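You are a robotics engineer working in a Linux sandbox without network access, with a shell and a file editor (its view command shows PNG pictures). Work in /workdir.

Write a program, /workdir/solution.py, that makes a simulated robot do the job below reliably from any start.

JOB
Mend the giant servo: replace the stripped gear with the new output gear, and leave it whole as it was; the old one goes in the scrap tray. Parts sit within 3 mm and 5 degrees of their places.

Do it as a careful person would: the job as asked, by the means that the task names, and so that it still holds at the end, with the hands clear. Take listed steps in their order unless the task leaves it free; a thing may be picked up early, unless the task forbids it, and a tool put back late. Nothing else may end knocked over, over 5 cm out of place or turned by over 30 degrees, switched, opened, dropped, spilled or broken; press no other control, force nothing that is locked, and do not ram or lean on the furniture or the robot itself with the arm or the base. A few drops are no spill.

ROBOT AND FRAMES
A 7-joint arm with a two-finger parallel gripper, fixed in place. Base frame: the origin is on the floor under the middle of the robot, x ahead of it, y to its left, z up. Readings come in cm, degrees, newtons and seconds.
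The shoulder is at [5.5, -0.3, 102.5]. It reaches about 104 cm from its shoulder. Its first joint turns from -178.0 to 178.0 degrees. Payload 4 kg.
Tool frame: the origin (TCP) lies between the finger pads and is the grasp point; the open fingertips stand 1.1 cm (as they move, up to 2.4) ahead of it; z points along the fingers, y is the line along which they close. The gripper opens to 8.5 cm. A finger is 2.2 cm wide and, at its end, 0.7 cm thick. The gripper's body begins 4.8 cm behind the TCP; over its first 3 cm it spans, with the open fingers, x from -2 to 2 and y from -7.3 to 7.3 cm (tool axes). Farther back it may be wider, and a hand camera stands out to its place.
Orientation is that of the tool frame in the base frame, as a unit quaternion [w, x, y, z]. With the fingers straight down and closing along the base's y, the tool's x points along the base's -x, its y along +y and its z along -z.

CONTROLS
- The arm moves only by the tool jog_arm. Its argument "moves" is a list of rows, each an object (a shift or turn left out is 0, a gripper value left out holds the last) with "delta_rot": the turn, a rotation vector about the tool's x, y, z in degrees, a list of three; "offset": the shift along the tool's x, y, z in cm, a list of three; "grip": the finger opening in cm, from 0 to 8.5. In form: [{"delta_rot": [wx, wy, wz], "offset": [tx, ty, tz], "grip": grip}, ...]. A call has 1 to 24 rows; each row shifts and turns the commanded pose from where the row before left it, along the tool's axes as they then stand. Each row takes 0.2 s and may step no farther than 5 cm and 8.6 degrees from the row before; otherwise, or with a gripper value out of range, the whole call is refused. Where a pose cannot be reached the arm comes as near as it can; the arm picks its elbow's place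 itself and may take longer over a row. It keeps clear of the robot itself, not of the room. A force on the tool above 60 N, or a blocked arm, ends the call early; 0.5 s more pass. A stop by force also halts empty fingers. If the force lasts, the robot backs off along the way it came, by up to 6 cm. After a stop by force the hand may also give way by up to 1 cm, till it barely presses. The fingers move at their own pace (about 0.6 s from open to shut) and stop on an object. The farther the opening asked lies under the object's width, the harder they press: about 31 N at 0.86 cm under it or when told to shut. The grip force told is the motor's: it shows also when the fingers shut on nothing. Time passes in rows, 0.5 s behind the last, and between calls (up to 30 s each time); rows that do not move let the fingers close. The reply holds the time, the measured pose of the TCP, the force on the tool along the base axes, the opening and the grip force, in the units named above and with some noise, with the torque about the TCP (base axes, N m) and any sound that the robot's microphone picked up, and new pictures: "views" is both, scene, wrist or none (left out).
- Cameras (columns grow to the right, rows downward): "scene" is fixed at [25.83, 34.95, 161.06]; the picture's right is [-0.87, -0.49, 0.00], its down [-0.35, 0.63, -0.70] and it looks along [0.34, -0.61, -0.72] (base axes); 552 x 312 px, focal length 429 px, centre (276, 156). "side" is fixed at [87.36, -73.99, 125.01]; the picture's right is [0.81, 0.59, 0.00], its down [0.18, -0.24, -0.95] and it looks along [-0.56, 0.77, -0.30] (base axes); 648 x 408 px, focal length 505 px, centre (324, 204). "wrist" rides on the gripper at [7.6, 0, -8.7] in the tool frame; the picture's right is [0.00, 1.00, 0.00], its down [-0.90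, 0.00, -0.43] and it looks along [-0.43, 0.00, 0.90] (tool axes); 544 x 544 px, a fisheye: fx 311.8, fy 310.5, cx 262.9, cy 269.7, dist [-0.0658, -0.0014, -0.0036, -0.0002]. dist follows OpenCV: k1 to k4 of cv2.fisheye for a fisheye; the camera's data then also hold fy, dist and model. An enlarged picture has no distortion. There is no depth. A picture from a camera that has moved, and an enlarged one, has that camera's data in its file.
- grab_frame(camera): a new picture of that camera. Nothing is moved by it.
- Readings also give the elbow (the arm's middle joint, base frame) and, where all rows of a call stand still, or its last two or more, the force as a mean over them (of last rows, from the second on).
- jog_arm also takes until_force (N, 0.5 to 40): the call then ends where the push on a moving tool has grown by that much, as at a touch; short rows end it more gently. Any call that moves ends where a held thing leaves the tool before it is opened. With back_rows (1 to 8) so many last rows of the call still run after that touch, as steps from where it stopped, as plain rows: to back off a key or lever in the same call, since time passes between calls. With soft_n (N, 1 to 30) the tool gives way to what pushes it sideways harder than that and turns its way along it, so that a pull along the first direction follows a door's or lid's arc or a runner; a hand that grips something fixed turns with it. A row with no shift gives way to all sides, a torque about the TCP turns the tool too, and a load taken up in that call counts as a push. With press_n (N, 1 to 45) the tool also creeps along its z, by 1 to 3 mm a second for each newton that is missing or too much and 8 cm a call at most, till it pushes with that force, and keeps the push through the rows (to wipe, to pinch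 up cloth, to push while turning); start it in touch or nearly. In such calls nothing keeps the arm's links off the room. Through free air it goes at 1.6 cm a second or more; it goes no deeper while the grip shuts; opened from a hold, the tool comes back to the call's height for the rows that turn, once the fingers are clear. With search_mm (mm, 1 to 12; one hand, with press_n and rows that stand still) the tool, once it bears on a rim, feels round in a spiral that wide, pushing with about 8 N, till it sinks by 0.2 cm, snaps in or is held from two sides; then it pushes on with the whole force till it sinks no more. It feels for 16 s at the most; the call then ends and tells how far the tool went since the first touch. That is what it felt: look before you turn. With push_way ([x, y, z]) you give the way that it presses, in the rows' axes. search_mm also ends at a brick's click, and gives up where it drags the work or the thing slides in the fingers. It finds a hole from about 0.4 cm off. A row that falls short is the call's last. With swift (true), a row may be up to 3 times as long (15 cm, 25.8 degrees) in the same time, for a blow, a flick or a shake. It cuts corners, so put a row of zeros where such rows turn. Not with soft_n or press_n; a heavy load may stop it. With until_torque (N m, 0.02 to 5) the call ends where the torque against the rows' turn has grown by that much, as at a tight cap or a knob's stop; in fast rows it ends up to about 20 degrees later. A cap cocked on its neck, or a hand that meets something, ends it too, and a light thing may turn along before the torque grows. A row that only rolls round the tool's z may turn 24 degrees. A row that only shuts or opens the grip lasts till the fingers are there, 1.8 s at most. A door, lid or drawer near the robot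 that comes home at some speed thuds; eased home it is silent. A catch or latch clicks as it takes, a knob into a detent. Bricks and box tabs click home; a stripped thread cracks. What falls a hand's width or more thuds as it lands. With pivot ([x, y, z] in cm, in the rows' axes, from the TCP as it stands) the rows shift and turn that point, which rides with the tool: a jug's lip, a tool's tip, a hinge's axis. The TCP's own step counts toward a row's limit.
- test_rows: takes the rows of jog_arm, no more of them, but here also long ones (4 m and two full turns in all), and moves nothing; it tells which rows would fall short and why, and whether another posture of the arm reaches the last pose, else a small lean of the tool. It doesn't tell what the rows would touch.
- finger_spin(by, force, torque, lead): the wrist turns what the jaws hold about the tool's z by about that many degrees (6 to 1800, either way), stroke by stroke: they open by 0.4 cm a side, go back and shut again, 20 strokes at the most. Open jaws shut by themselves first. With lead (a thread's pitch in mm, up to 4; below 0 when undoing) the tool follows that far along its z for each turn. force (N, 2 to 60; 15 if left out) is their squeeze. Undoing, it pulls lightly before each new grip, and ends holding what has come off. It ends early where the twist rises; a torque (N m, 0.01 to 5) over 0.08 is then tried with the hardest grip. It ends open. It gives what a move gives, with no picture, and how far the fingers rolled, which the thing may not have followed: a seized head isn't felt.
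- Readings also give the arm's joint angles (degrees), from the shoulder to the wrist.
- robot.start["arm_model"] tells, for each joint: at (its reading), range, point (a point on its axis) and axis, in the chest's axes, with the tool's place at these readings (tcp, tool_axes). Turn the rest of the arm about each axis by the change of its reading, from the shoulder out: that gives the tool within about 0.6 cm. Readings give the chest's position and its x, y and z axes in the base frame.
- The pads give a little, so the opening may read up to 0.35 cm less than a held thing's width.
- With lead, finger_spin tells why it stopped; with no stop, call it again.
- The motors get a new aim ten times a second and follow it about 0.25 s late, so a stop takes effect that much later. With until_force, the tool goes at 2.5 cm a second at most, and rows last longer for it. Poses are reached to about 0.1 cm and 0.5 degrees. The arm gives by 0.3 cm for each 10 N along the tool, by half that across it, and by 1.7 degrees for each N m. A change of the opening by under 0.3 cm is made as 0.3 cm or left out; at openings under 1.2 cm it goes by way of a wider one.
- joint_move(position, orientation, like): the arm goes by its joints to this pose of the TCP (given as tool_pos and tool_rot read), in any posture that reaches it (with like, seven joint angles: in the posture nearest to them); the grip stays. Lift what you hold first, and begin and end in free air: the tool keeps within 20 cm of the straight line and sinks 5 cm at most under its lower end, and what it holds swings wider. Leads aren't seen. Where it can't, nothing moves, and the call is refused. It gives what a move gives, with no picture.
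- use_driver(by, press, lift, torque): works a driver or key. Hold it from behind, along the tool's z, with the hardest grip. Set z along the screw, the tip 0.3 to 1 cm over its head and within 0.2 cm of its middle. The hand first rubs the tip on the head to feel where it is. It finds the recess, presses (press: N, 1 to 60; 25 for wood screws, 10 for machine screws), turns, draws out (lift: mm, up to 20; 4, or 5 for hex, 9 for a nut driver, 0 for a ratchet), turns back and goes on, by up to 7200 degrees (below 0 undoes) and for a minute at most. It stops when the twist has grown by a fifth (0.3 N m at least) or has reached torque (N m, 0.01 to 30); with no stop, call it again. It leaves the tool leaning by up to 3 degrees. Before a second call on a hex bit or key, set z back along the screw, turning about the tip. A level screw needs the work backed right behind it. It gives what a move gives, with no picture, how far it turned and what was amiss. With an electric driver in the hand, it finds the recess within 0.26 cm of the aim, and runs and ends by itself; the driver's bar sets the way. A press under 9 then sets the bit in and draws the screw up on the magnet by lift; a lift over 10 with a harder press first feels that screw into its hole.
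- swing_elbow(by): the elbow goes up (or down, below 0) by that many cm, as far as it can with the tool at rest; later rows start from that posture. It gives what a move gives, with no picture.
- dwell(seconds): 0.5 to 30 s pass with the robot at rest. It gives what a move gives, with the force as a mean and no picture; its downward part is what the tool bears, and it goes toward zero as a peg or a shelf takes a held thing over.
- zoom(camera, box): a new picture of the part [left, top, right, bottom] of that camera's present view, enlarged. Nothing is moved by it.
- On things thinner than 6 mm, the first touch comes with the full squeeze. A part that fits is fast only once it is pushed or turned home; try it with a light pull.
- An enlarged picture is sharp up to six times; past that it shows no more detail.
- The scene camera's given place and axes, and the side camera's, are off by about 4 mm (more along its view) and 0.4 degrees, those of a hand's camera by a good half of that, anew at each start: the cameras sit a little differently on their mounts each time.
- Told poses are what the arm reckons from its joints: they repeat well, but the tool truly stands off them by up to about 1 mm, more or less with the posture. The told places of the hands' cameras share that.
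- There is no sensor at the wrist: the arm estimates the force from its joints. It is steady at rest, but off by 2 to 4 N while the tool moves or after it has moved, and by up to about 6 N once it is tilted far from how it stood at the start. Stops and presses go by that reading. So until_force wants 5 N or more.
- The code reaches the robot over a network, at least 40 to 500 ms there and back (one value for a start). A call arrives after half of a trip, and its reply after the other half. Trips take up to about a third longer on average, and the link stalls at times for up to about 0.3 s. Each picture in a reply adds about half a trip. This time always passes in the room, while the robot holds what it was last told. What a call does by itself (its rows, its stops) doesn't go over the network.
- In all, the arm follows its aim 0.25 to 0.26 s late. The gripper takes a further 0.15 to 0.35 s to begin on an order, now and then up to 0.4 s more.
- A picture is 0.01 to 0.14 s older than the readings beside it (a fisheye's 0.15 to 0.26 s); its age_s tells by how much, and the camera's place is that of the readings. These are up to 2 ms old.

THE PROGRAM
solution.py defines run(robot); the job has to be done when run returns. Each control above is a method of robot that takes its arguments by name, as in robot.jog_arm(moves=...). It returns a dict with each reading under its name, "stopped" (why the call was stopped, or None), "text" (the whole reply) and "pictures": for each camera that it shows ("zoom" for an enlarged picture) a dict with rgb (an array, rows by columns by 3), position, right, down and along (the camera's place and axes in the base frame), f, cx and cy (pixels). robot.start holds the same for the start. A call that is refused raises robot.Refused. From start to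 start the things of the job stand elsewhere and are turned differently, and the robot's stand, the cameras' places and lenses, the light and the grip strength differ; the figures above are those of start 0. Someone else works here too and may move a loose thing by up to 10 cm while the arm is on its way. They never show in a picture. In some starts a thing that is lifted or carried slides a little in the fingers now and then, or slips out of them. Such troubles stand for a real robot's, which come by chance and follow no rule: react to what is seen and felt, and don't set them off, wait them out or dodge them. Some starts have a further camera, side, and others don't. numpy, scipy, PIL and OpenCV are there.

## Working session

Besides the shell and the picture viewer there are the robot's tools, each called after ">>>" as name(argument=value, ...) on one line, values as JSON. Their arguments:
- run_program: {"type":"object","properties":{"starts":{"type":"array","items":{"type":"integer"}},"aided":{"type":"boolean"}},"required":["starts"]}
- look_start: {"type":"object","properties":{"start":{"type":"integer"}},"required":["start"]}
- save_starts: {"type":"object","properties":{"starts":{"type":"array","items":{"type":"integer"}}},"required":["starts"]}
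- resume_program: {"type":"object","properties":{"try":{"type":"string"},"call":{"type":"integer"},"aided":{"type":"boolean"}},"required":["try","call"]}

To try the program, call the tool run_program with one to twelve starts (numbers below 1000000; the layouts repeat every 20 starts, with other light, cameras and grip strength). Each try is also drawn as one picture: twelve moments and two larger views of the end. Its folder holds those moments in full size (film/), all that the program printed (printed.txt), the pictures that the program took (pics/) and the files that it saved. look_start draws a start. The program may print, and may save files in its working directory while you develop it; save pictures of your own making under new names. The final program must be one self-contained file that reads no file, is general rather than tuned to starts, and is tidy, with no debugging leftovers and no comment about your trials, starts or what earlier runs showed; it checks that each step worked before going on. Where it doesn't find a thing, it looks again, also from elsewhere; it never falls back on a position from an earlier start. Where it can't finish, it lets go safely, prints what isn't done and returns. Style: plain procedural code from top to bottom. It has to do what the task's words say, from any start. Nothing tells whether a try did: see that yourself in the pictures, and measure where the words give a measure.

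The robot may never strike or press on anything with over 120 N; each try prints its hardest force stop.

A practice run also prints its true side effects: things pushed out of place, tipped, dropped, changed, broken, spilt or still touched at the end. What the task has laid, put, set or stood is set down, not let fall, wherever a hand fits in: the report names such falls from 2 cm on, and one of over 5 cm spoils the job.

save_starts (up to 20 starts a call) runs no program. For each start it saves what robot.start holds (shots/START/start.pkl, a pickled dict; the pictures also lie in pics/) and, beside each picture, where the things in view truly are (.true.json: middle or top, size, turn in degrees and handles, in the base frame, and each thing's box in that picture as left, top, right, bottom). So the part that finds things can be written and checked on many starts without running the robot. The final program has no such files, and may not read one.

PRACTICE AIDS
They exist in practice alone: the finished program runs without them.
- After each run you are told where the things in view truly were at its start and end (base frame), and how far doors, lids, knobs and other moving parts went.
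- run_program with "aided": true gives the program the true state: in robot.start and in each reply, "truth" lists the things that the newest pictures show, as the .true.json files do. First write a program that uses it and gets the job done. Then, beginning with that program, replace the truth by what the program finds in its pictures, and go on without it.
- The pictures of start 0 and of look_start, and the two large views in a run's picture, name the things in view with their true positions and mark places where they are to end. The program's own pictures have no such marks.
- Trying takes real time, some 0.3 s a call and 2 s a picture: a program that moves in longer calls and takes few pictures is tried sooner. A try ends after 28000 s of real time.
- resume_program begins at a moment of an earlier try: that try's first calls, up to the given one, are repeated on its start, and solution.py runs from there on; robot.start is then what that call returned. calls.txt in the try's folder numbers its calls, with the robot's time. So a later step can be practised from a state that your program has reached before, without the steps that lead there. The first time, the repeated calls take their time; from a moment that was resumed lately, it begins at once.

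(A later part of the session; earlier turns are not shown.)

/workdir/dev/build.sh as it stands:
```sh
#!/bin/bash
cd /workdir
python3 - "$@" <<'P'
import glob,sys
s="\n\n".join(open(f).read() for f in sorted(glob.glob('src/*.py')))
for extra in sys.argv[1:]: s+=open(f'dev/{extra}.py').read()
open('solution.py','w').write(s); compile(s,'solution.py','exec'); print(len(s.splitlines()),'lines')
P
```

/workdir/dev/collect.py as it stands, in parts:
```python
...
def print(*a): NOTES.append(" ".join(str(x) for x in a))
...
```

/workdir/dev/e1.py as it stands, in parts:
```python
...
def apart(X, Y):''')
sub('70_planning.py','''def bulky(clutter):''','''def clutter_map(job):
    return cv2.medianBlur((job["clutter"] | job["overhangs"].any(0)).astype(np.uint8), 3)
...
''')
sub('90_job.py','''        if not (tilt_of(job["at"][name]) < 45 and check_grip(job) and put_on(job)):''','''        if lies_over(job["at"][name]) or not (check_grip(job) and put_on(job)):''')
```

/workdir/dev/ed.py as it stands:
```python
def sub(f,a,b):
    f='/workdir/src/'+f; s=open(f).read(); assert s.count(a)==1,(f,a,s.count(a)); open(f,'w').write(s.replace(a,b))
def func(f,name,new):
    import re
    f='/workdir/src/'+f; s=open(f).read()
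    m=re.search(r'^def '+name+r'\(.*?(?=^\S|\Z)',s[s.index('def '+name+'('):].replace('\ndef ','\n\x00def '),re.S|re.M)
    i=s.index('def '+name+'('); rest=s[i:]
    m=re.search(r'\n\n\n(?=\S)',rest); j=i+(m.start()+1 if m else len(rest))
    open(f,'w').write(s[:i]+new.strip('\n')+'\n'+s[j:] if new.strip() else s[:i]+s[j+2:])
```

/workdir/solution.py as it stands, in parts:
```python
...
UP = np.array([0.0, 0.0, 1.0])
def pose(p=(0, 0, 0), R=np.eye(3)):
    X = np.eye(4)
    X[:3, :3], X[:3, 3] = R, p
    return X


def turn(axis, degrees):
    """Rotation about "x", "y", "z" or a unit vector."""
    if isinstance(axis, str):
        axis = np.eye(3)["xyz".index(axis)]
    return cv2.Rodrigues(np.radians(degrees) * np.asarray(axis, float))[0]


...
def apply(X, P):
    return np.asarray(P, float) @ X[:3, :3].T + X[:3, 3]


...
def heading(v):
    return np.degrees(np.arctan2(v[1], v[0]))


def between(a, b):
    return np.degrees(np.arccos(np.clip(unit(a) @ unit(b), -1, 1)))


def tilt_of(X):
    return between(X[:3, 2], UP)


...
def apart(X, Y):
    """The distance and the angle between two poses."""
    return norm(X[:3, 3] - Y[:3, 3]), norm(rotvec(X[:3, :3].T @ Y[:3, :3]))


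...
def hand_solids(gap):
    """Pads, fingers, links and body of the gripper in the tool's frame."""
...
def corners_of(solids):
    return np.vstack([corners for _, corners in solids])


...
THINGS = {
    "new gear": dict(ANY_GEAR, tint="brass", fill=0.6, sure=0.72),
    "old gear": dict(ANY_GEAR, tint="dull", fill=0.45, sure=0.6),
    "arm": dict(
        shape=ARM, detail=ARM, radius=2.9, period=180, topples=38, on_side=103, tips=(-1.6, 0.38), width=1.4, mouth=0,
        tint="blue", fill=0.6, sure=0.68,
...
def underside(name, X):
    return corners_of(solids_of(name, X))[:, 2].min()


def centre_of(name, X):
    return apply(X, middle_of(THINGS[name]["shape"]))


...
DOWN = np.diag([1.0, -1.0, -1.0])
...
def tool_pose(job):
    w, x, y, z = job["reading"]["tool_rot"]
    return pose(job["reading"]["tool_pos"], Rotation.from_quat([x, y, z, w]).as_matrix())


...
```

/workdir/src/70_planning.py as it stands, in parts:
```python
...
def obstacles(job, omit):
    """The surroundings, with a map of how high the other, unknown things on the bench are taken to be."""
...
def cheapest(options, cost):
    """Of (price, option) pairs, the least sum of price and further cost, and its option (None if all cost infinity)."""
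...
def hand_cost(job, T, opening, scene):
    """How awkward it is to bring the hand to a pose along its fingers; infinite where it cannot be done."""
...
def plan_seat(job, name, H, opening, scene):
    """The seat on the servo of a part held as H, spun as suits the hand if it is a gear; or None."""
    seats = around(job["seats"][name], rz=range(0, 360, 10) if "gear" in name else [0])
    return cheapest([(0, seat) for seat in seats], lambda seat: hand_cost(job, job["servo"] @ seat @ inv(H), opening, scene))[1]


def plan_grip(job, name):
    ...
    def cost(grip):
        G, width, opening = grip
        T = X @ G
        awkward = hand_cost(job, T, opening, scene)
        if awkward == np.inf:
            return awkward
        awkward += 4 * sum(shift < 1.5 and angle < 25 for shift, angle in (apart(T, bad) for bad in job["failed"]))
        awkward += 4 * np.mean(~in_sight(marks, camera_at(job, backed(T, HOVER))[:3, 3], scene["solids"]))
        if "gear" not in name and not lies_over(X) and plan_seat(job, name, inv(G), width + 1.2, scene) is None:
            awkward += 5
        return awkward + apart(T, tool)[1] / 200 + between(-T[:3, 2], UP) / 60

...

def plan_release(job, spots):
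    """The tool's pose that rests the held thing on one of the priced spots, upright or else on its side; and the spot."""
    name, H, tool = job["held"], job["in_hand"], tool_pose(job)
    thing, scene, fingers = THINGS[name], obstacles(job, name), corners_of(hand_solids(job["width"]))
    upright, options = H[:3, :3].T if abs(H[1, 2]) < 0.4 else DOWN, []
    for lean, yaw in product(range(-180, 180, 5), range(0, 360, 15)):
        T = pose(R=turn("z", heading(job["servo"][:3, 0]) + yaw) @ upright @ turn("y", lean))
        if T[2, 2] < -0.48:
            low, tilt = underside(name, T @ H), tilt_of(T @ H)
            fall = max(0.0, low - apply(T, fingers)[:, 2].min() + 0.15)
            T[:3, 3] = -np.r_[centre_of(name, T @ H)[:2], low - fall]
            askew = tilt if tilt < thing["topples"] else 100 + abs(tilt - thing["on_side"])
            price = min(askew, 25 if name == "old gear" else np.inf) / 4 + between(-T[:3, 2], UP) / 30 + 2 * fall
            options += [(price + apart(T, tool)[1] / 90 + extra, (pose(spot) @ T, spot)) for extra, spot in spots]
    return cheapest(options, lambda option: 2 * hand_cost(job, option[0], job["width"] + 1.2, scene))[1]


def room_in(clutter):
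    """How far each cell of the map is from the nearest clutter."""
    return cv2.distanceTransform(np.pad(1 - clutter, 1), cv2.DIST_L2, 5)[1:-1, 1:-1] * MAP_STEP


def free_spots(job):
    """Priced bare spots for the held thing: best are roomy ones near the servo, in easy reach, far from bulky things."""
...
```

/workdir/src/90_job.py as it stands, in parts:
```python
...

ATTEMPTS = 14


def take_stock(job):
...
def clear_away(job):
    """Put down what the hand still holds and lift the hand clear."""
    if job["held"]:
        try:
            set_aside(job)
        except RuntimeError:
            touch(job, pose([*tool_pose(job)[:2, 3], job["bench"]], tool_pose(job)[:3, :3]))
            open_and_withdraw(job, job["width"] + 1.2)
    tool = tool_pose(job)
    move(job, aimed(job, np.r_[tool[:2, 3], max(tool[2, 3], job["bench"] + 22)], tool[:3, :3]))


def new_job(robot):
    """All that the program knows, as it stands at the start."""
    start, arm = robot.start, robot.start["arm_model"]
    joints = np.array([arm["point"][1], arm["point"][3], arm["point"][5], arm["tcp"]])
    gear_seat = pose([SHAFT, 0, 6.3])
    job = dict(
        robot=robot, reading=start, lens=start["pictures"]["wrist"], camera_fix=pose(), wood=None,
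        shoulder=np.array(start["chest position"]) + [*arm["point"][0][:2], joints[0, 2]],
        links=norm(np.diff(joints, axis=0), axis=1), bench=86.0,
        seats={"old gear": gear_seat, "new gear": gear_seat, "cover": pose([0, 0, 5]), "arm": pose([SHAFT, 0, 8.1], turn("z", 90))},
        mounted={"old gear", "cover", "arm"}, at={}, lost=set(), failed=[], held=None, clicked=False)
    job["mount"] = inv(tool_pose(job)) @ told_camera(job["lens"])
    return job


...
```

```bash
cd /workdir && grep -n -A32 "recognise arm p89 " runs/017_start44/notes.txt | cut -c1-190; grep -n -B1 -A3 "examine arm" runs/017_start44/notes.txt | head -8 | cut -c1-170
```

```text
141:      recognise arm p89 score 0.87 fill 0.87 from [-0.1, -0.0, 0.0] S[-25.2, -2.6, 0.6] t0 TRUE d[-0.07, 0.07, -0.02] dyaw0 tilt0
142-    plan_grip arm w1.4 o3.4 tilt 0 lean 0 post [63.0, 47.0, 0.0, 69.0, -12.0]
143-    examine arm p90 share 0.84/0.84 fill 0.92 [61.2, 27.78, 85.95] h-165.0 t0.4 TRUE d[-0.1, 0.08, -0.0] dyaw-180 tilt0
144-  grip True p91 share 0.93/0.93 H [1.57, -0.07, 2.85] z[0.0, -0.0, -1.0] TRUE d[-0.14, 0.06, -0.12] dyaw-180 tilt0
145-  put_on  #297 t807.6
146-  -> put_on False
147-  set_aside  #297 t807.6
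148-    plan_release S[-18.7, -3.0, 0.0] z 88.81 tilt 0 lean 0
149-    grip True p92 share 0.92/0.92 H [1.58, -0.06, 2.86] z[0.01, 0.0, -1.0] TRUE d[-0.1, 0.03, -0.09] dyaw-180 tilt1
150-    plan_release S[-18.7, -3.0, 0.0] z 88.82 tilt 0 lean 0
151-    #302 t817.1 [59.42, 20.78, 88.76] F [1.3, 1.3, 0.1] gap 1.4  TOUCH 
152-  pick_up arm #304 t820.5
153-    find arm #304 t820.5
154-      recognise arm p98 score 0.86 fill 0.87 from [-0.1, -0.0, 0.1] S[-18.7, -2.9, 0.6] t1 TRUE d[-0.12, 0.05, -0.06] dyaw0 tilt0
155-    plan_grip arm w1.4 o3.4 tilt 1 lean 1 post [60.0, 44.0, 1.0, 65.0, -7.0]
156-    examine arm p99 share 0.85/0.85 fill 0.92 [60.98, 21.24, 86.0] h-165.0 t0.5 TRUE d[-0.13, 0.04, 0.05] dyaw180 tilt0
157-  grip True p100 share 0.96/0.96 H [1.55, -0.04, 2.83] z[0.02, -0.0, -1.0] TRUE d[-0.1, 0.01, -0.1] dyaw180 tilt1
158-  put_on  #327 t896.1
159-  -> put_on False
160-  set_aside  #327 t896.1
161-    plan_release S[-25.2, -3.0, 0.0] z 88.77 tilt 0 lean 1
162-    grip True p101 share 0.93/0.93 H [1.55, -0.02, 2.78] z[0.02, -0.0, -1.0] TRUE d[-0.13, -0.04, -0.05] dyaw-180 tilt1
163-    plan_release S[-25.2, -3.0, 0.0] z 88.72 tilt 0 lean 1
164-    #332 t906.0 [59.3, 27.26, 88.7] F [2.6, 1.4, 2.2] gap 1.4  TOUCH 
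165-  pick_up arm #334 t909.3
166-    find arm #334 t909.3
167-      recognise arm p107 score 0.87 fill 0.87 from [0.0, 0.0, 0.1] S[-25.2, -3.0, 0.6] t1 TRUE d[-0.12, 0.02, -0.03] dyaw0 tilt0
168-    plan_grip arm w1.4 o3.4 tilt 1 lean 1 post [63.0, 47.0, 0.0, 69.0, -12.0]
169-    examine arm p108 share 0.82/0.82 fill 0.93 [60.86, 27.71, 85.93] h-164.9 t0.7 TRUE d[-0.14, 0.01, -0.02] dyaw-180 tilt0
170-  grip True p109 share 0.91/0.91 H [1.56, -0.07, 2.86] z[0.0, -0.0, -1.0] TRUE d[-0.13, 0.03, -0.05] dyaw-180 tilt1
171-  put_on  #356 t976.4
172-  -> put_on False
173-  set_aside  #356 t976.4
6-calibrated [63.9, 2.54, 85.97] h-89.9 t0.0 fix [-0.1, -0.06, 0.77] [-0.02, 0.03, 0.02]
7:examine arm p5 share 0.94/0.94 fill 0.94 [63.85, 0.93, 94.02] h0.1 t1.7 TRUE d[-0.15, 0.01, -0.03] dyaw0 tilt0
8-find tray #17 t46.0
9-  tray 0.97 [66.39, -11.0, 85.97] h0.0 t0.0 TRUE d[-0.11, -0.0, -0.05] dyaw90 tilt0
10-find new gear #23 t64.4
--
14-    plan_grip arm w1.4 o3.4 tilt 2 lean 2 post [62.0, 38.0, 2.0, 76.0, 1.0]
15:    examine arm p15 share 0.80/0.80 fill 0.94 [63.93, 0.96, 94.13] h0.2 t1.9 TRUE d[-0.08, 0.04, 0.08] dyaw0 tilt0
```

```bash
cd /workdir && python3 dev/sum2.py 017_start43 017_start47 | cut -c1-150 | cut -c1-150 | head -60; grep -n -B4 -A4 "INJECTED" runs/017_start43/notes.txt | cut -c1-170 | tail -24
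```

```text
== 017_start43 cpu 1176 t 1792.2 pics 160 calls 415 j2min 8.8 j3max 53.2 j6max 111.0
   recognise new gear p14 score 0.87 fill 0.96 S[-11.3, -4.5, 0.7] t0 TRUE d[-0.09, 0.04, -0.05] tilt0
   LOST {'arm'} at S[-5.0, -2.2, 13.3] t131.8
   recognise arm p21 score 0.83 fill 0.89 S[-7.0, -8.6, 0.7] t179 TRUE d[-0.12, 0.02, -0.01] tilt180
   plan_grip arm w1.6 o3.6 tilt 179 lean 24
   plan_release S[-19.3, 8.1, 0.0] z 89.44 tilt 105 lean 51
   plan_release S[-19.3, 8.1, 0.0] z 89.50 tilt 105 lean 51
   LOST {'arm', 'old gear'} at S[5.6, 0.8, 14.5] t275.1
   recognise old gear p33 score 0.64 fill 0.91 S[8.6, 1.8, 0.7] t180 TRUE d[-0.08, 0.12, -0.04] tilt180
   plan_grip old gear w2.55 o4.5 tilt 180 lean 0
   recognise old gear p43 score 0.69 fill 0.85 S[13.8, 2.6, 1.1] t180 TRUE d[-0.07, 0.08, -0.06] tilt180
   LOST {'arm', 'new gear'} at S[-3.2, -1.7, 13.2] t461.5
   recognise new gear p51 score 0.69 fill 0.98 S[-14.7, -6.5, 0.9] t121 TRUE d[-0.06, -0.02, -0.04] tilt122
   plan_grip new gear w2.55 o4.5 tilt 121 lean 30
   plan_release S[-24.8, 5.8, 0.0] z 88.20 tilt 30 lean 61
   plan_release S[-24.8, 5.8, 0.0] z 88.33 tilt 35 lean 56
   recognise new gear p59 score 0.87 fill 0.98 S[-25.8, 5.7, 0.7] t0 TRUE d[-0.09, 0.02, -0.06] tilt0
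   LOST {'cover', 'arm'} at S[-0.1, -0.2, 15.0] t664.9
   UNTWIST joint_move [-17.3, 24.6, -5.5, 58.0, 2.3, 97.7, -101.6]
   false p75:0.14 p78:-0.30 p81:-0.14 p87:0.18 p90:-0.31 p93:-0.14 p96:0.16 p102:0.21 p105:-0.01 p108:0.11 p111:-0.04 p114:0.31 p120:-0.03 p123:0.13 p
== 017_start47 cpu 349 t 968.9 pics 109 calls 361 j2min 9.4 j3max 50.9 j6max 112.8
   recognise new gear p14 score 0.73 fill 0.95 S[-0.6, 6.4, 0.9] t121 TRUE d[-0.02, 0.02, -0.03] tilt122
   LOST {'arm'} at S[3.7, -0.9, 14.3] t124.8
   recognise arm p21 score 0.78 fill 0.90 S[19.2, -8.3, 0.6] t179 TRUE d[-0.05, 0.08, -0.04] tilt180
   LOST {'cover'} at S[4.4, 1.4, 14.8] t194.2
   recognise cover p28 score 0.70 fill 0.97 S[8.9, 11.6, 1.7] t169 TRUE d[0.01, 0.1, -0.22] tilt164
   plan_grip new gear w2.55 o4.5 tilt 121 lean 36
   plan_release S[23.6, 7.7, 0.0] z 88.67 tilt 50 lean 35
   LOST {'new gear'} at S[4.6, 7.7, 11.5] t310.7
   recognise new gear p40 score 0.87 fill 0.98 S[2.7, 9.5, 0.7] t179 TRUE d[-0.05, 0.14, -0.07] tilt180
   plan_grip new gear w2.55 o4.5 tilt 179 lean 12
   plan_release S[22.4, 8.9, 0.0] z 88.92 tilt 120 lean 48
   plan_release S[22.4, 8.9, 0.0] z 88.86 tilt 120 lean 47
   recognise new gear p48 score 0.71 fill 0.97 S[22.2, 9.2, 0.9] t119 TRUE d[0.08, 0.08, -0.07] tilt119
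   plan_grip new gear w2.55 o4.5 tilt 119 lean 60
   plan_release S[17.4, 10.7, 0.0] z 88.69 tilt 25 lean 34
   plan_release S[17.4, 10.7, 0.0] z 88.69 tilt 25 lean 34
   UNTWIST joint_move [-62.0, 22.0, -10.1, 62.2, 3.8, 96.1, 97.4]
   recognise new gear p56 score 0.86 fill 0.98 S[17.4, 10.3, 0.7] t0 TRUE d[-0.05, 0.09, -0.05] tilt0
   plan_grip cover w6.8 o8.5 tilt 169 lean 18
   plan_release S[22.4, 7.5, 0.0] z 88.71 tilt 95 lean 56
   LOST {'cover'} at S[19.4, 8.0, 9.1] t628.4
   recognise cover p71 score 0.88 fill 0.93 S[21.8, 6.5, 1.7] t90 TRUE d[0.0, 0.11, -0.06] tilt90
   plan_grip cover w6.8 o8.5 tilt 90 lean 36
   plan_release S[11.0, -7.6, 0.0] z 88.17 tilt 15 lean 39
   plan_release S[11.0, -7.6, 0.0] z 88.16 tilt 15 lean 38
   recognise cover p79 score 0.86 fill 0.93 S[11.6, -7.2, 1.5] t1 TRUE d[-0.02, 0.12, -0.09] tilt0
   plan_grip arm w1.6 o3.6 tilt 179 lean 30
   plan_release S[21.8, 9.5, 0.0] z 88.58 tilt 105 lean 46
   LOST {'arm'} at S[18.0, -6.7, 10.8] t857.9
   recognise arm p96 score 0.83 fill 0.89 S[20.9, -8.3, 0.9] t18 TRUE d[-0.03, 0.05, -0.11] tilt17
   plan_grip arm w1.4 o3.4 tilt 18 lean 18
48-  #97 t273.6 [54.75, -18.02, 100.48] F [0.3, -0.5, -1.6] gap 2.31   ['heard: thud']
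49-  LOST {'arm', 'old gear'} at S[5.6, 0.8, 14.5] t275.1
50-  TRAVEL FAILED [10.55, 17.1] joints [-4.9, 19.7, 18.0, 93.5, -3.7, 50.9, -47.4] post [61.0, 40.0, 0.0, 72.0, -44.0]
51-  examine tray p27 share 0.97/0.97 fill -1.00 [56.37, -26.48, 85.93] h0.0 t0.0 TRUE d[-0.13, 0.02, -0.09] dyaw88 tilt0
--
67-    plan_grip new gear w1.35 o3.4 tilt 0 lean 0 post [47.0, 27.0, 0.0, 51.0, -40.0]
68-    examine new gear p44 share 0.93/0.93 fill 0.98 [49.5, -1.14, 85.93] h-146.4 t0.2 TRUE d[-0.1, 0.06, -0.07] dyaw-36 tilt0
69-  grip True p45 share 0.89/0.89 H [-0.01, -0.04, 3.16] z[-0.0, 0.01, -1.0] TRUE d[-0.15, 0.06, -0.05] dyaw-37 tilt1
70-  put_on  #152 t454.9
71:    INJECTED DROP
72-    LOST {'arm', 'new gear'} at S[-3.2, -1.7, 13.2] t461.5
73-    TRAVEL FAILED [5.16, 24.89] joints [-3.3, 26.8, 28.2, 86.7, -28.6, 75.6, -38.1] post [58.0, 29.0, 0.0, 75.0, -79.0]
74-  -> put_on False
75-  pick_up new gear #155 t461.5
--
103-    plan_grip cover w3.4 o5.4 tilt 0 lean 0 post [50.0, 30.0, 0.0, 54.0, -39.0]
104-    examine cover p68 share 0.95/0.95 fill 0.93 [51.82, 7.63, 85.94] h-29.9 t0.1 TRUE d[-0.08, 0.03, -0.03] dyaw0 tilt0
105-  grip True p69 share 0.94/0.94 H [-0.05, -0.07, 3.31] z[0.01, 0.0, -1.0] TRUE d[-0.06, 0.1, -0.1] dyaw0 tilt0
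106-  put_on  #229 t657.8
107:    INJECTED DROP
108-    #232 t664.9 [53.76, -12.36, 100.92] F [1.0, -0.6, 0.1] gap 0.0   ['heard: thud, thud, thud']
109-    LOST {'cover', 'arm'} at S[-0.1, -0.2, 15.0] t664.9
110-    TRAVEL FAILED [1.03, 18.02] joints [0.4, 43.5, 41.1, 58.6, -26.6, 103.9, -54.9] post [57.0, 27.0, 0.0, 73.0, -76.0]
111-  -> put_on False
```

```bash
cd /workdir && cat > dev/e2.py <<'E'
from ed import *
func('70_planning.py','plan_release','''
def plan_release(job, spots):
    """The tool's pose that rests the held thing on one of the priced spots, upright or else on its side; and the spot.

    A part that could not go on the servo as it is held is also turned toward the way it has to sit."""
    name, H, tool = job["held"], job["in_hand"], tool_pose(job)
    thing, opening, scene = THINGS[name], job["width"] + 1.2, obstacles(job, name)
    fingers, seat = corners_of(hand_solids(job["width"])), job["servo"] @ job["seats"][name]
    needs_turning = "gear" not in name and plan_seat(job, name, H, opening, scene) is None
    upright, options = H[:3, :3].T if abs(H[1, 2]) < 0.4 else DOWN, []
    for lean, yaw in product(range(-180, 180, 5), range(0, 360, 15)):
        T = pose(R=turn("z", heading(seat[:3, 0]) + yaw) @ upright @ turn("y", lean))
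        if T[2, 2] < -0.48:
            X = T @ H
            low, tilt = underside(name, X), tilt_of(X)
            fall = max(0.0, low - apply(T, fingers)[:, 2].min() + 0.15)
            T[:3, 3] = -np.r_[centre_of(name, X)[:2], low - fall]
            askew = tilt if tilt < thing["topples"] else 100 + abs(tilt - thing["on_side"])
            price = (min(askew, 25 if name == "old gear" else np.inf) / 4 + between(-T[:3, 2], UP) / 30 + 2 * fall
                     + apart(T, tool)[1] / 90 + needs_turning * between(X[:3, 0], seat[:3, 0]) / 30)
            options += [(price + extra, (pose(spot) @ T, spot)) for extra, spot in spots]
    return cheapest(options, lambda option: 2 * hand_cost(job, option[0], opening, scene))[1]
''')
sub('70_planning.py','''            awkward += 5
''','''            awkward += 6
''')
sub('90_job.py','''ATTEMPTS = 14
''','''ATTEMPTS = 14
USUAL_BENCH_HEIGHT = 86.0  # serves only until the servo has been seen and touched
''')
sub('90_job.py','bench=86.0,','bench=USUAL_BENCH_HEIGHT,')
sub('90_job.py','''        except RuntimeError:
            touch''','''        except (RuntimeError, job["robot"].Refused):
            touch''')
E
cd dev && python3 e2.py && cd .. && dev/build.sh && python3 - <<'E'
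import ast,re
s=open('/workdir/solution.py').read(); t=ast.parse(s)
names=[n.id for n in ast.walk(t) if isinstance(n,ast.Name) and isinstance(n.ctx,ast.Load)]
for n in t.body:
    d=[n.name] if isinstance(n,ast.FunctionDef) else [x.id for tt in getattr(n,'targets',[]) for x in ast.walk(tt) if isinstance(x,ast.Name)]
    for k in d:
        if k not in names: print('unused',k)
for f in ast.walk(t):
    if isinstance(f,ast.FunctionDef):
        st={n.id for n in ast.walk(f) if isinstance(n,ast.Name) and isinstance(n.ctx,ast.Store)}|{a.arg for a in f.args.args}; ld={n.id for n in ast.walk(f) if isinstance(n,ast.Name) and isinstance(n.ctx,ast.Load)}
        if st-ld-{'_'}: print(f.name,st-ld)
L=[len(l) for l in s.splitlines()]; print(max(L),sum(l>120 for l in L),sum(l>128 for l in L))
E
```

```text
1501 lines
unused run
132 34 3
```

```bash
cd /workdir && dev/build.sh wrap && cp -r src /tmp/src_v5
```

```text
1584 lines
```

>>> run_program(starts=[52,53,54,55,56,57,58,59,60,61], aided=true)

```text
start 52: the program ran to its end; ended at 646 s after 245 calls; force stops 0; side effects: none; picture: runs/018_start52/film.png
truly, at the start (base frame, cm): output gear middle [46.5, -7.8, 87.3], turned -77.0 degrees; gear cover middle [54.0, -2.5, 92.5], turned -90.0 degrees; output arm middle [54.0, -4.1, 94.7], turned -90.0 degrees; scrap tray top [56.5, -16.0, 86.4], turned -90.0 degrees; vice jaw middle [40.0, -33.0, 93.0], slid to 0.0 (shut 0.0, open 8.0); vice screw bar middle [32.5, -33.0, 90.6], turned to 0.0 degrees (shut 0.0, open -200.0); scrap tray middle [56.5, -16.0, 87.0], turned -90.0 degrees
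truly, at the end (base frame, cm): output gear middle [54.0, -4.1, 93.0], turned -154.0 degrees; gear cover middle [54.0, -2.5, 92.5], turned -90.0 degrees; output arm middle [54.0, -4.1, 94.7], turned -90.0 degrees; stripped gear middle [56.4, -15.9, 87.1], turned -59.0 degrees; scrap tray top [56.6, -16.0, 86.4], turned -90.0 degrees; scrap tray middle [56.6, -16.0, 87.0], turned -90.0 degrees; flux brush middle [68.8, -16.5, 86.4], turned 90.0 degrees; bench scale tare button middle [68.9, -7.0, 87.9], slid to -0.0 (shut 0.0, open 0.2); soldering iron middle [77.7, -26.0, 90.3], turned -90.0 degrees; vice jaw middle [40.0, -33.0, 93.0], slid to 0.0 (shut 0.0, open 8.0); green splitter board middle [75.0, -16.0, 86.7], turned -90.0 degrees; iron stand middle [77.5, -26.0, 88.6], turned -90.0 degrees; bench scale middle [77.5, -1.5, 86.9], turned -90.0 degrees; solder reel middle [74.5, -34.8, 87.2], turned -70.0 degrees; spare part peg middle [56.5, 10.0, 87.2], turned -89.0 degrees; vice screw bar middle [32.5, -33.0, 90.6], turned to 0.0 degrees (shut 0.0, open -200.0)
truly, parts that move: vice jaw slides from 0 (shut) to 80 (open) mm: 0 at the start, 0 to 0 on the way, 0 at the end; vice screw bar turns from 0 (shut) to -200 (open) degrees: 0 at the start, 0 to 0 on the way, 0 at the end; bench scale tare button slides from 0 (shut) to 2 (open) mm: -0 at the start, -0 to -0 on the way, -0 at the end; servo horn turns from -62 (shut) to 62 (open) degrees: 20 at the start, 20 to 20 on the way, 20 at the end; tester knob turns from -120 (shut) to 120 (open) degrees: -0 at the start, -0 to -0 on the way, -0 at the end; tester switch turns from -12 (shut) to 12 (open) degrees: -12 at the start, -12 to -12 on the way, -12 at the end; aileron trim knob turns from -90 (shut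) to 90 (open) degrees: -0 at the start, -0 to -0 on the way, -0 at the end; aileron stick turns from 0 (shut) to 25 (open) degrees: 0 at the start, 0 to 0 on the way, 0 at the end
The servo is mended and closed, and the stripped gear is in the scrap tray.

start 53: the program ran to its end; ended at 718 s after 238 calls; force stops 0; side effects: none; picture: runs/018_start53/film.png
truly, at the start (base frame, cm): output gear middle [58.4, -16.0, 87.3], turned 40.0 degrees; gear cover middle [64.0, -17.5, 92.5], turned -90.0 degrees; output arm middle [64.0, -19.1, 94.7], turned -90.0 degrees; scrap tray top [66.5, -31.0, 86.4], turned -90.0 degrees; spare part peg middle [66.5, -5.0, 87.2], turned -90.0 degrees
truly, at the end (base frame, cm): output gear middle [64.0, -19.1, 93.0], turned -24.0 degrees; gear cover middle [64.0, -17.5, 92.5], turned -90.0 degrees; output arm middle [64.0, -19.1, 94.7], turned -90.0 degrees; stripped gear middle [66.2, -30.8, 87.1], turned -64.0 degrees; scrap tray top [66.5, -31.0, 86.4], turned -90.0 degrees; scrap tray middle [66.5, -31.0, 87.0], turned -90.0 degrees; flux brush middle [78.8, -31.5, 86.4], turned 90.0 degrees; bench scale tare button middle [78.9, -22.0, 87.9], slid to -0.0 (shut 0.0, open 0.2); vice jaw middle [49.9, -48.0, 93.0], slid to 0.0 (shut 0.0, open 8.0); soldering iron middle [87.7, -41.0, 90.3], turned -90.0 degrees; green splitter board middle [85.0, -31.0, 86.7], turned -90.0 degrees; iron stand middle [87.5, -41.0, 88.6], turned -90.0 degrees; bench scale middle [87.5, -16.5, 86.9], turned -90.0 degrees; spare part peg middle [66.5, -5.0, 87.2], turned -90.0 degrees; solder reel middle [84.5, -49.8, 87.2], turned -70.0 degrees; vice screw bar middle [42.5, -48.0, 90.6], turned to 0.0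 degrees (shut 0.0, open -200.0)
truly, parts that move: bench scale tare button slides from 0 (shut) to 2 (open) mm: -0 at the start, -0 to -0 on the way, -0 at the end; vice jaw slides from 0 (shut) to 80 (open) mm: 0 at the start, 0 to 0 on the way, 0 at the end; tester knob turns from -120 (shut) to 120 (open) degrees: -0 at the start, -0 to -0 on the way, -0 at the end; servo horn turns from -62 (shut) to 62 (open) degrees: 20 at the start, 20 to 20 on the way, 20 at the end; vice screw bar turns from 0 (shut) to -200 (open) degrees: 0 at the start, 0 to 0 on the way, 0 at the end; tester switch turns from -12 (shut) to 12 (open) degrees: -12 at the start, -12 to -12 on the way, -12 at the end; aileron trim knob turns from -90 (shut) to 90 (open) degrees: -0 at the start, -0 to -0 on the way, -0 at the end; aileron stick turns from 0 (shut) to 25 (open) degrees: 0 at the start, 0 to 0 on the way, 0 at the end
The servo is mended and closed, and the stripped gear is in the scrap tray.

start 54: the program ran to its end; ended at 420 s after 176 calls; force stops 0; side effects: none; picture: runs/018_start54/film.png
truly, at the start (base frame, cm): output gear middle [67.9, -3.4, 87.3], turned 67.0 degrees; gear cover middle [64.0, -2.5, 92.5], turned -90.0 degrees; output arm middle [64.0, -4.1, 94.7], turned -90.0 degrees; scrap tray top [66.5, -16.0, 86.4], turned -90.0 degrees; spare part peg middle [66.5, 10.0, 87.2], turned -90.0 degrees; scrap tray middle [66.5, -16.0, 87.0], turned -90.0 degrees; servo horn middle [81.9, 18.8, 90.1], turned to 20.0 degrees (shut -62.0, open 62.0); test servo lead middle [81.4, 11.8, 86.1]; black test servo middle [81.5, 20.0, 87.9], turned -90.0 degrees; bench scale tare button middle [78.9, -7.0, 87.9], slid to -0.0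 (shut 0.0, open 0.2)
truly, at the end (base frame, cm): output gear middle [64.0, -4.1, 93.0], turned -23.0 degrees; gear cover middle [64.0, -2.5, 92.5], turned -90.0 degrees; output arm middle [64.0, -4.1, 94.7], turned -90.0 degrees; stripped gear middle [66.5, -15.9, 87.1], turned -63.0 degrees; scrap tray top [66.5, -16.0, 86.4], turned -90.0 degrees; scrap tray middle [66.5, -16.0, 87.0], turned -90.0 degrees; flux brush middle [78.8, -16.5, 86.4], turned 90.0 degrees; bench scale tare button middle [78.9, -7.0, 87.9], slid to -0.0 (shut 0.0, open 0.2); soldering iron middle [87.7, -26.0, 90.3], turned -90.0 degrees; vice jaw middle [50.0, -33.0, 93.0], slid to 0.0 (shut 0.0, open 8.0); green splitter board middle [85.0, -16.0, 86.7], turned -90.0 degrees; iron stand middle [87.5, -26.0, 88.6], turned -90.0 degrees; bench scale middle [87.5, -1.5, 86.9], turned -90.0 degrees; solder reel middle [84.5, -34.8, 87.2], turned -70.0 degrees; spare part peg middle [66.5, 10.0, 87.2], turned -90.0 degrees; flux jar lid middle [94.5, -15.2, 88.4], turned -90.0 degrees
truly, parts that move: servo horn turns from -62 (shut) to 62 (open) degrees: 20 at the start, 20 to 20 on the way, 20 at the end; bench scale tare button slides from 0 (shut) to 2 (open) mm: -0 at the start, -0 to -0 on the way, -0 at the end; vice jaw slides from 0 (shut) to 80 (open) mm: 0 at the start, 0 to 0 on the way, 0 at the end; aileron trim knob turns from -90 (shut) to 90 (open) degrees: -0 at the start, -0 to -0 on the way, -0 at the end; tester knob turns from -120 (shut) to 120 (open) degrees: -0 at the start, -0 to -0 on the way, -0 at the end; tester switch turns from -12 (shut) to 12 (open) degrees: -12 at the start, -12 to -12 on the way, -12 at the end; aileron stick turns from 0 (shut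) to 25 (open) degrees: 0 at the start, 0 to 0 on the way, 0 at the end; vice screw bar turns from 0 (shut) to -200 (open) degrees: 0 at the start, 0 to 0 on the way, 0 at the end
The servo is mended and closed, and the stripped gear is in the scrap tray.

start 55: the program ran to its end; ended at 724 s after 235 calls; force stops 0; side effects: none; picture: runs/018_start55/film.png
truly, at the start (base frame, cm): output gear middle [58.8, -9.4, 87.3], turned 111.0 degrees; gear cover middle [64.0, -12.5, 92.5], turned -90.0 degrees; output arm middle [64.0, -14.1, 94.7], turned -90.0 degrees; scrap tray top [66.5, -26.0, 86.4], turned -90.0 degrees; spare part peg middle [66.5, 0.0, 87.2], turned -90.0 degrees; scrap tray middle [66.5, -26.0, 87.0], turned -90.0 degrees
truly, at the end (base frame, cm): output gear middle [64.0, -14.1, 93.0], turned 7.0 degrees; gear cover middle [64.0, -12.5, 92.5], turned -90.0 degrees; output arm middle [64.0, -14.1, 94.7], turned -90.0 degrees; stripped gear middle [66.6, -25.9, 87.1], turned -63.0 degrees; scrap tray top [66.5, -26.0, 86.4], turned -90.0 degrees; scrap tray middle [66.5, -26.0, 87.0], turned -90.0 degrees; flux brush middle [78.8, -26.5, 86.4], turned 90.0 degrees; bench scale tare button middle [78.9, -17.0, 87.9], slid to -0.0 (shut 0.0, open 0.2); soldering iron middle [87.7, -36.0, 90.3], turned -90.0 degrees; vice jaw middle [49.9, -43.0, 93.0], slid to 0.0 (shut 0.0, open 8.0); green splitter board middle [85.0, -26.0, 86.7], turned -90.0 degrees; iron stand middle [87.5, -36.0, 88.6], turned -90.0 degrees; bench scale middle [87.5, -11.5, 86.9], turned -90.0 degrees; solder reel middle [84.5, -44.8, 87.2], turned -70.0 degrees; spare part peg middle [66.5, 0.0, 87.2], turned -90.0 degrees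; vice screw bar middle [42.5, -43.0, 90.6], turned to 0.0 degrees (shut 0.0, open -200.0)
truly, parts that move: bench scale tare button slides from 0 (shut) to 2 (open) mm: -0 at the start, -0 to -0 on the way, -0 at the end; vice jaw slides from 0 (shut) to 80 (open) mm: 0 at the start, 0 to 0 on the way, 0 at the end; vice screw bar turns from 0 (shut) to -200 (open) degrees: 0 at the start, 0 to 0 on the way, 0 at the end; servo horn turns from -62 (shut) to 62 (open) degrees: 20 at the start, 20 to 20 on the way, 20 at the end; tester knob turns from -120 (shut) to 120 (open) degrees: -0 at the start, -0 to -0 on the way, -0 at the end; tester switch turns from -12 (shut) to 12 (open) degrees: -12 at the start, -12 to -12 on the way, -12 at the end; aileron trim knob turns from -90 (shut) to 90 (open) degrees: -0 at the start, -0 to -0 on the way, -0 at the end; aileron stick turns from 0 (shut) to 25 (open) degrees: 0 at the start, 0 to 0 on the way, 0 at the end
The servo is mended and closed, and the stripped gear is in the scrap tray.

start 56: the program ran to its end; ended at 423 s after 178 calls; force stops 0; side effects: none; picture: runs/018_start56/film.png
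truly, at the start (base frame, cm): output gear middle [76.3, 9.4, 86.7], turned -86.0 degrees; gear cover middle [69.0, -7.5, 92.5], turned -90.0 degrees; output arm middle [69.0, -9.1, 94.7], turned -90.0 degrees; scrap tray top [67.9, -18.7, 86.4], turned 5.0 degrees; vice screw bar middle [47.5, -38.0, 90.6], turned to 0.0 degrees (shut 0.0, open -200.0); vice jaw middle [54.9, -38.0, 93.0], slid to 0.0 (shut 0.0, open 8.0)
truly, at the end (base frame, cm): output gear middle [69.0, -9.1, 93.0], turned -173.0 degrees; gear cover middle [69.0, -7.5, 92.5], turned -90.0 degrees; output arm middle [69.0, -9.1, 94.7], turned -90.0 degrees; stripped gear middle [68.0, -18.4, 87.1], turned -64.0 degrees; scrap tray top [67.9, -18.7, 86.4], turned 5.0 degrees; scrap tray middle [67.9, -18.7, 87.0], turned 5.0 degrees; bench scale tare button middle [83.9, -12.0, 87.9], slid to -0.0 (shut 0.0, open 0.2); flux brush middle [83.8, -21.5, 86.4], turned 90.0 degrees; vice jaw middle [54.9, -38.0, 93.0], slid to 0.0 (shut 0.0, open 8.0); green splitter board middle [90.0, -21.0, 86.7], turned -90.0 degrees; soldering iron middle [92.7, -31.0, 90.3], turned -90.0 degrees; spare part peg middle [71.5, 5.0, 87.2], turned -90.0 degrees; vice screw bar middle [47.5, -38.0, 90.6], turned to 0.0 degrees (shut 0.0, open -200.0); bench scale middle [92.5, -6.5, 86.9], turned -90.0 degrees; iron stand middle [92.5, -31.0, 88.6], turned -90.0 degrees; solder reel middle [89.5, -39.8, 87.2], turned -70.0 degrees
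truly, parts that move: vice screw bar turns from 0 (shut) to -200 (open) degrees: 0 at the start, 0 to 0 on the way, 0 at the end; vice jaw slides from 0 (shut) to 80 (open) mm: 0 at the start, 0 to 0 on the way, 0 at the end; bench scale tare button slides from 0 (shut) to 2 (open) mm: -0 at the start, -0 to -0 on the way, -0 at the end; servo horn turns from -62 (shut) to 62 (open) degrees: 20 at the start, 20 to 20 on the way, 20 at the end; tester knob turns from -120 (shut) to 120 (open) degrees: -0 at the start, -0 to -0 on the way, -0 at the end; aileron trim knob turns from -90 (shut) to 90 (open) degrees: -0 at the start, -0 to -0 on the way, -0 at the end; tester switch turns from -12 (shut) to 12 (open) degrees: -12 at the start, -12 to -12 on the way, -12 at the end; aileron stick turns from 0 (shut) to 25 (open) degrees: 0 at the start, 0 to 0 on the way, 0 at the end
The servo is mended and closed, and the stripped gear is in the scrap tray.

start 57: the program ran to its end; ended at 412 s after 179 calls; force stops 0; side effects: none; picture: runs/018_start57/film.png
truly, at the start (base frame, cm): output gear middle [67.4, 12.2, 86.7], turned -55.0 degrees; gear cover middle [69.0, -2.5, 92.5], turned -90.0 degrees; output arm middle [69.0, -4.1, 94.7], turned -90.0 degrees; scrap tray top [71.5, -16.0, 86.4], turned -90.0 degrees; vice screw bar middle [47.5, -33.0, 90.6], turned to 0.0 degrees (shut 0.0, open -200.0); vice jaw middle [55.0, -33.0, 93.0], slid to 0.0 (shut 0.0, open 8.0); spare part peg middle [63.6, 11.2, 87.2], turned -81.0 degrees; scrap tray middle [71.5, -16.0, 87.0], turned -90.0 degrees
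truly, at the end (base frame, cm): output gear middle [69.0, -4.1, 93.0], turned 176.0 degrees; gear cover middle [69.0, -2.5, 92.5], turned -90.0 degrees; output arm middle [69.0, -4.1, 94.7], turned -90.0 degrees; stripped gear middle [71.3, -15.6, 87.1], turned -28.0 degrees; scrap tray top [71.5, -16.0, 86.4], turned -90.0 degrees; scrap tray middle [71.5, -16.0, 87.0], turned -90.0 degrees; flux brush middle [83.8, -16.5, 86.4], turned 90.0 degrees; bench scale tare button middle [83.9, -7.0, 87.9], slid to -0.0 (shut 0.0, open 0.2); vice jaw middle [55.0, -33.0, 93.0], slid to 0.0 (shut 0.0, open 8.0); soldering iron middle [92.7, -26.0, 90.3], turned -90.0 degrees; green splitter board middle [90.0, -16.0, 86.7], turned -90.0 degrees; iron stand middle [92.5, -26.0, 88.6], turned -90.0 degrees; bench scale middle [92.5, -1.5, 86.9], turned -90.0 degrees; vice screw bar middle [47.5, -33.0, 90.6], turned to 0.0 degrees (shut 0.0, open -200.0); solder reel middle [89.5, -34.8, 87.2], turned -70.0 degrees; flux jar lid middle [99.5, -15.2, 88.4], turned -90.0 degrees
truly, parts that move: vice screw bar turns from 0 (shut) to -200 (open) degrees: 0 at the start, 0 to 0 on the way, 0 at the end; vice jaw slides from 0 (shut) to 80 (open) mm: 0 at the start, 0 to 0 on the way, 0 at the end; bench scale tare button slides from 0 (shut) to 2 (open) mm: -0 at the start, -0 to -0 on the way, -0 at the end; servo horn turns from -62 (shut) to 62 (open) degrees: 20 at the start, 20 to 20 on the way, 20 at the end; aileron trim knob turns from -90 (shut) to 90 (open) degrees: -0 at the start, -0 to -0 on the way, -0 at the end; tester knob turns from -120 (shut) to 120 (open) degrees: -0 at the start, -0 to -0 on the way, -0 at the end; tester switch turns from -12 (shut)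 to 12 (open) degrees: -12 at the start, -12 to -12 on the way, -12 at the end; aileron stick turns from 0 (shut) to 25 (open) degrees: 0 at the start, 0 to 0 on the way, 0 at the end
The servo is mended and closed, and the stripped gear is in the scrap tray.

start 58: the program ran to its end; ended at 461 s after 211 calls; force stops 0; side effects: none; picture: runs/018_start58/film.png
truly, at the start (base frame, cm): output gear middle [56.8, -14.9, 87.0], turned -133.0 degrees; gear cover middle [64.0, -7.5, 92.5], turned -90.0 degrees; output arm middle [64.0, -9.1, 94.7], turned -90.0 degrees; scrap tray top [66.5, -21.0, 86.4], turned -90.0 degrees
truly, at the end (base frame, cm): output gear middle [64.0, -9.1, 93.0], turned 146.0 degrees; gear cover middle [64.0, -7.5, 92.5], turned -90.0 degrees; output arm middle [64.0, -9.1, 94.7], turned -90.0 degrees; stripped gear middle [66.4, -20.6, 87.1], turned -69.0 degrees; scrap tray top [66.5, -21.0, 86.4], turned -90.0 degrees; scrap tray middle [66.5, -21.0, 87.0], turned -90.0 degrees; flux brush middle [78.8, -21.5, 86.4], turned 90.0 degrees; bench scale tare button middle [78.9, -12.0, 87.9], slid to -0.0 (shut 0.0, open 0.2); soldering iron middle [87.7, -31.0, 90.3], turned -90.0 degrees; vice jaw middle [49.9, -38.0, 93.0], slid to 0.0 (shut 0.0, open 8.0); green splitter board middle [85.0, -21.0, 86.7], turned -90.0 degrees; iron stand middle [87.5, -31.0, 88.6], turned -90.0 degrees; bench scale middle [87.5, -6.5, 86.9], turned -90.0 degrees; spare part peg middle [66.5, 5.0, 87.2], turned -90.0 degrees; solder reel middle [84.5, -39.8, 87.2], turned -70.0 degrees; flux jar lid middle [94.5, -20.2, 88.4], turned -90.0 degrees
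truly, parts that move: bench scale tare button slides from 0 (shut) to 2 (open) mm: -0 at the start, -0 to -0 on the way, -0 at the end; servo horn turns from -62 (shut) to 62 (open) degrees: 20 at the start, 20 to 20 on the way, 20 at the end; vice jaw slides from 0 (shut) to 80 (open) mm: 0 at the start, 0 to 0 on the way, 0 at the end; aileron trim knob turns from -90 (shut) to 90 (open) degrees: -0 at the start, -0 to -0 on the way, -0 at the end; tester knob turns from -120 (shut) to 120 (open) degrees: -0 at the start, -0 to -0 on the way, -0 at the end; tester switch turns from -12 (shut) to 12 (open) degrees: -12 at the start, -12 to -12 on the way, -12 at the end; aileron stick turns from 0 (shut) to 25 (open) degrees: 0 at the start, 0 to 0 on the way, 0 at the end; transmitter switch turns from -12 (shut) to 12 (open) degrees: -12 at the start, -12 to -12 on the way, -12 at the end
The servo is mended and closed, and the stripped gear is in the scrap tray.

start 59: the program ran to its end; ended at 549 s after 223 calls; force stops 0; side effects: none; picture: runs/018_start59/film.png
truly, at the start (base frame, cm): output gear middle [57.0, 14.1, 87.2], turned 134.0 degrees; gear cover middle [54.0, -2.5, 92.5], turned -90.0 degrees; output arm middle [54.0, -4.1, 94.7], turned -90.0 degrees; scrap tray top [56.5, -16.0, 86.4], turned -90.0 degrees; vice jaw middle [40.0, -33.0, 93.0], slid to 0.0 (shut 0.0, open 8.0); scrap tray middle [56.5, -16.0, 87.0], turned -90.0 degrees; spare part peg middle [52.8, 13.7, 87.2], turned -56.0 degrees; vice screw bar middle [32.5, -33.0, 90.6], turned to 0.0 degrees (shut 0.0, open -200.0); bench scale tare button middle [68.9, -7.0, 87.9], slid to -0.0 (shut 0.0, open 0.2)
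truly, at the end (base frame, cm): output gear middle [54.0, -4.1, 93.0], turned 37.0 degrees; gear cover middle [54.0, -2.5, 92.5], turned -90.0 degrees; output arm middle [54.0, -4.1, 94.7], turned -90.0 degrees; stripped gear middle [56.5, -15.9, 87.1], turned -49.0 degrees; scrap tray top [56.5, -16.0, 86.4], turned -90.0 degrees; scrap tray middle [56.5, -16.0, 87.0], turned -90.0 degrees; flux brush middle [68.8, -16.5, 86.4], turned 90.0 degrees; bench scale tare button middle [68.9, -7.0, 87.9], slid to -0.0 (shut 0.0, open 0.2); soldering iron middle [77.7, -26.0, 90.3], turned -90.0 degrees; vice jaw middle [40.0, -33.0, 93.0], slid to 0.0 (shut 0.0, open 8.0); green splitter board middle [75.0, -16.0, 86.7], turned -90.0 degrees; iron stand middle [77.5, -26.0, 88.6], turned -90.0 degrees; bench scale middle [77.5, -1.5, 86.9], turned -90.0 degrees; solder reel middle [74.5, -34.8, 87.2], turned -70.0 degrees; vice screw bar middle [32.5, -33.0, 90.6], turned to 0.0 degrees (shut 0.0, open -200.0); flux jar lid middle [84.5, -15.2, 88.4], turned -90.0 degrees
truly, parts that move: vice jaw slides from 0 (shut) to 80 (open) mm: 0 at the start, 0 to 0 on the way, 0 at the end; vice screw bar turns from 0 (shut) to -200 (open) degrees: 0 at the start, 0 to 0 on the way, 0 at the end; bench scale tare button slides from 0 (shut) to 2 (open) mm: -0 at the start, -0 to -0 on the way, -0 at the end; servo horn turns from -62 (shut) to 62 (open) degrees: 20 at the start, 20 to 20 on the way, 20 at the end; aileron trim knob turns from -90 (shut) to 90 (open) degrees: -0 at the start, -0 to -0 on the way, -0 at the end; tester knob turns from -120 (shut) to 120 (open) degrees: -0 at the start, -0 to -0 on the way, -0 at the end; tester switch turns from -12 (shut) to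 12 (open) degrees: -12 at the start, -12 to -12 on the way, -12 at the end; aileron stick turns from 0 (shut) to 25 (open) degrees: 0 at the start, 0 to 0 on the way, 0 at the end
The servo is mended and closed, and the stripped gear is in the scrap tray.

start 60: the program ran to its end; ended at 385 s after 172 calls; force stops 0; side effects: none; picture: runs/018_start60/film.png
truly, at the start (base frame, cm): output gear middle [55.1, -5.6, 86.7], turned 136.0 degrees; gear cover middle [64.0, -2.5, 92.5], turned -90.0 degrees; output arm middle [64.0, -4.1, 94.7], turned -90.0 degrees; scrap tray top [66.5, -16.0, 86.4], turned -90.0 degrees; vice jaw middle [50.0, -33.0, 93.0], slid to 0.0 (shut 0.0, open 8.0); vice screw bar middle [42.5, -33.0, 90.6], turned to 0.0 degrees (shut 0.0, open -200.0); scrap tray middle [66.5, -16.0, 87.0], turned -90.0 degrees; spare part peg middle [66.5, 10.0, 87.2], turned -90.0 degrees; flux brush middle [78.8, -16.5, 86.4], turned 90.0 degrees
truly, at the end (base frame, cm): output gear middle [64.0, -4.1, 93.0], turned 36.0 degrees; gear cover middle [64.0, -2.5, 92.5], turned -90.0 degrees; output arm middle [64.0, -4.1, 94.7], turned -90.0 degrees; stripped gear middle [66.5, -15.7, 87.1], turned -64.0 degrees; scrap tray top [66.5, -16.0, 86.4], turned -90.0 degrees; scrap tray middle [66.5, -16.0, 87.0], turned -90.0 degrees; flux brush middle [78.8, -16.5, 86.4], turned 90.0 degrees; bench scale tare button middle [78.9, -7.0, 87.9], slid to -0.0 (shut 0.0, open 0.2); soldering iron middle [87.7, -26.0, 90.3], turned -90.0 degrees; vice jaw middle [50.0, -33.0, 93.0], slid to 0.0 (shut 0.0, open 8.0); green splitter board middle [85.0, -16.0, 86.7], turned -90.0 degrees; iron stand middle [87.5, -26.0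, 88.6], turned -90.0 degrees; bench scale middle [87.5, -1.5, 86.9], turned -90.0 degrees; spare part peg middle [66.5, 10.0, 87.2], turned -90.0 degrees; solder reel middle [84.5, -34.8, 87.2], turned -70.0 degrees; flux jar lid middle [94.5, -15.2, 88.4], turned -90.0 degrees
truly, parts that move: vice jaw slides from 0 (shut) to 80 (open) mm: 0 at the start, 0 to 0 on the way, 0 at the end; vice screw bar turns from 0 (shut) to -200 (open) degrees: 0 at the start, 0 to 0 on the way, 0 at the end; bench scale tare button slides from 0 (shut) to 2 (open) mm: -0 at the start, -0 to -0 on the way, -0 at the end; servo horn turns from -62 (shut) to 62 (open) degrees: 20 at the start, 20 to 20 on the way, 20 at the end; aileron trim knob turns from -90 (shut) to 90 (open) degrees: -0 at the start, -0 to -0 on the way, -0 at the end; tester knob turns from -120 (shut) to 120 (open) degrees: -0 at the start, -0 to -0 on the way, -0 at the end; tester switch turns from -12 (shut) to 12 (open) degrees: -12 at the start, -12 to -12 on the way, -12 at the end; aileron stick turns from 0 (shut) to 25 (open) degrees: 0 at the start, 0 to 0 on the way, 0 at the end
The servo is mended and closed, and the stripped gear is in the scrap tray.

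start 61: the program ran to its end; ended at 360 s after 173 calls; force stops 0; side effects: none; picture: runs/018_start61/film.png
truly, at the start (base frame, cm): output gear middle [61.1, 1.5, 86.7], turned 24.0 degrees; gear cover middle [54.0, -2.5, 92.5], turned -90.0 degrees; output arm middle [54.0, -4.1, 94.7], turned -90.0 degrees; scrap tray top [56.5, -16.0, 86.4], turned -90.0 degrees; spare part peg middle [56.5, 10.0, 87.2], turned -90.0 degrees
truly, at the end (base frame, cm): output gear middle [54.0, -4.1, 93.0], turned -88.0 degrees; gear cover middle [54.0, -2.5, 92.5], turned -90.0 degrees; output arm middle [54.0, -4.1, 94.7], turned -91.0 degrees; stripped gear middle [56.4, -15.9, 87.1], turned -64.0 degrees; scrap tray top [56.5, -16.0, 86.4], turned -90.0 degrees; scrap tray middle [56.5, -16.0, 87.0], turned -90.0 degrees; flux brush middle [68.8, -16.5, 86.4], turned 90.0 degrees; bench scale tare button middle [68.9, -7.0, 87.9], slid to -0.0 (shut 0.0, open 0.2); soldering iron middle [77.7, -26.0, 90.3], turned -90.0 degrees; green splitter board middle [75.0, -16.0, 86.7], turned -90.0 degrees; vice jaw middle [40.0, -33.0, 93.0], slid to 0.0 (shut 0.0, open 8.0); iron stand middle [77.5, -26.0, 88.6], turned -90.0 degrees; bench scale middle [77.5, -1.5, 86.9], turned -90.0 degrees; solder reel middle [74.5, -34.8, 87.2], turned -70.0 degrees; spare part peg middle [56.5, 10.0, 87.2], turned -90.0 degrees; flux jar lid middle [84.5, -15.2, 88.4], turned -90.0 degrees
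truly, parts that move: bench scale tare button slides from 0 (shut) to 2 (open) mm: -0 at the start, -0 to -0 on the way, -0 at the end; vice jaw slides from 0 (shut) to 80 (open) mm: 0 at the start, 0 to 0 on the way, 0 at the end; servo horn turns from -62 (shut) to 62 (open) degrees: 20 at the start, 20 to 20 on the way, 20 at the end; tester knob turns from -120 (shut) to 120 (open) degrees: -0 at the start, -0 to -0 on the way, -0 at the end; aileron trim knob turns from -90 (shut) to 90 (open) degrees: -0 at the start, -0 to -0 on the way, -0 at the end; aileron stick turns from 0 (shut) to 25 (open) degrees: 0 at the start, 0 to 0 on the way, 0 at the end; flap lever turns from -25 (shut) to 25 (open) degrees: -25 at the start, -25 to -25 on the way, -25 at the end; vice screw bar turns from 0 (shut) to -200 (open) degrees: 0 at the start, 0 to 0 on the way, 0 at the end
The servo is mended and closed, and the stripped gear is in the scrap tray.
```

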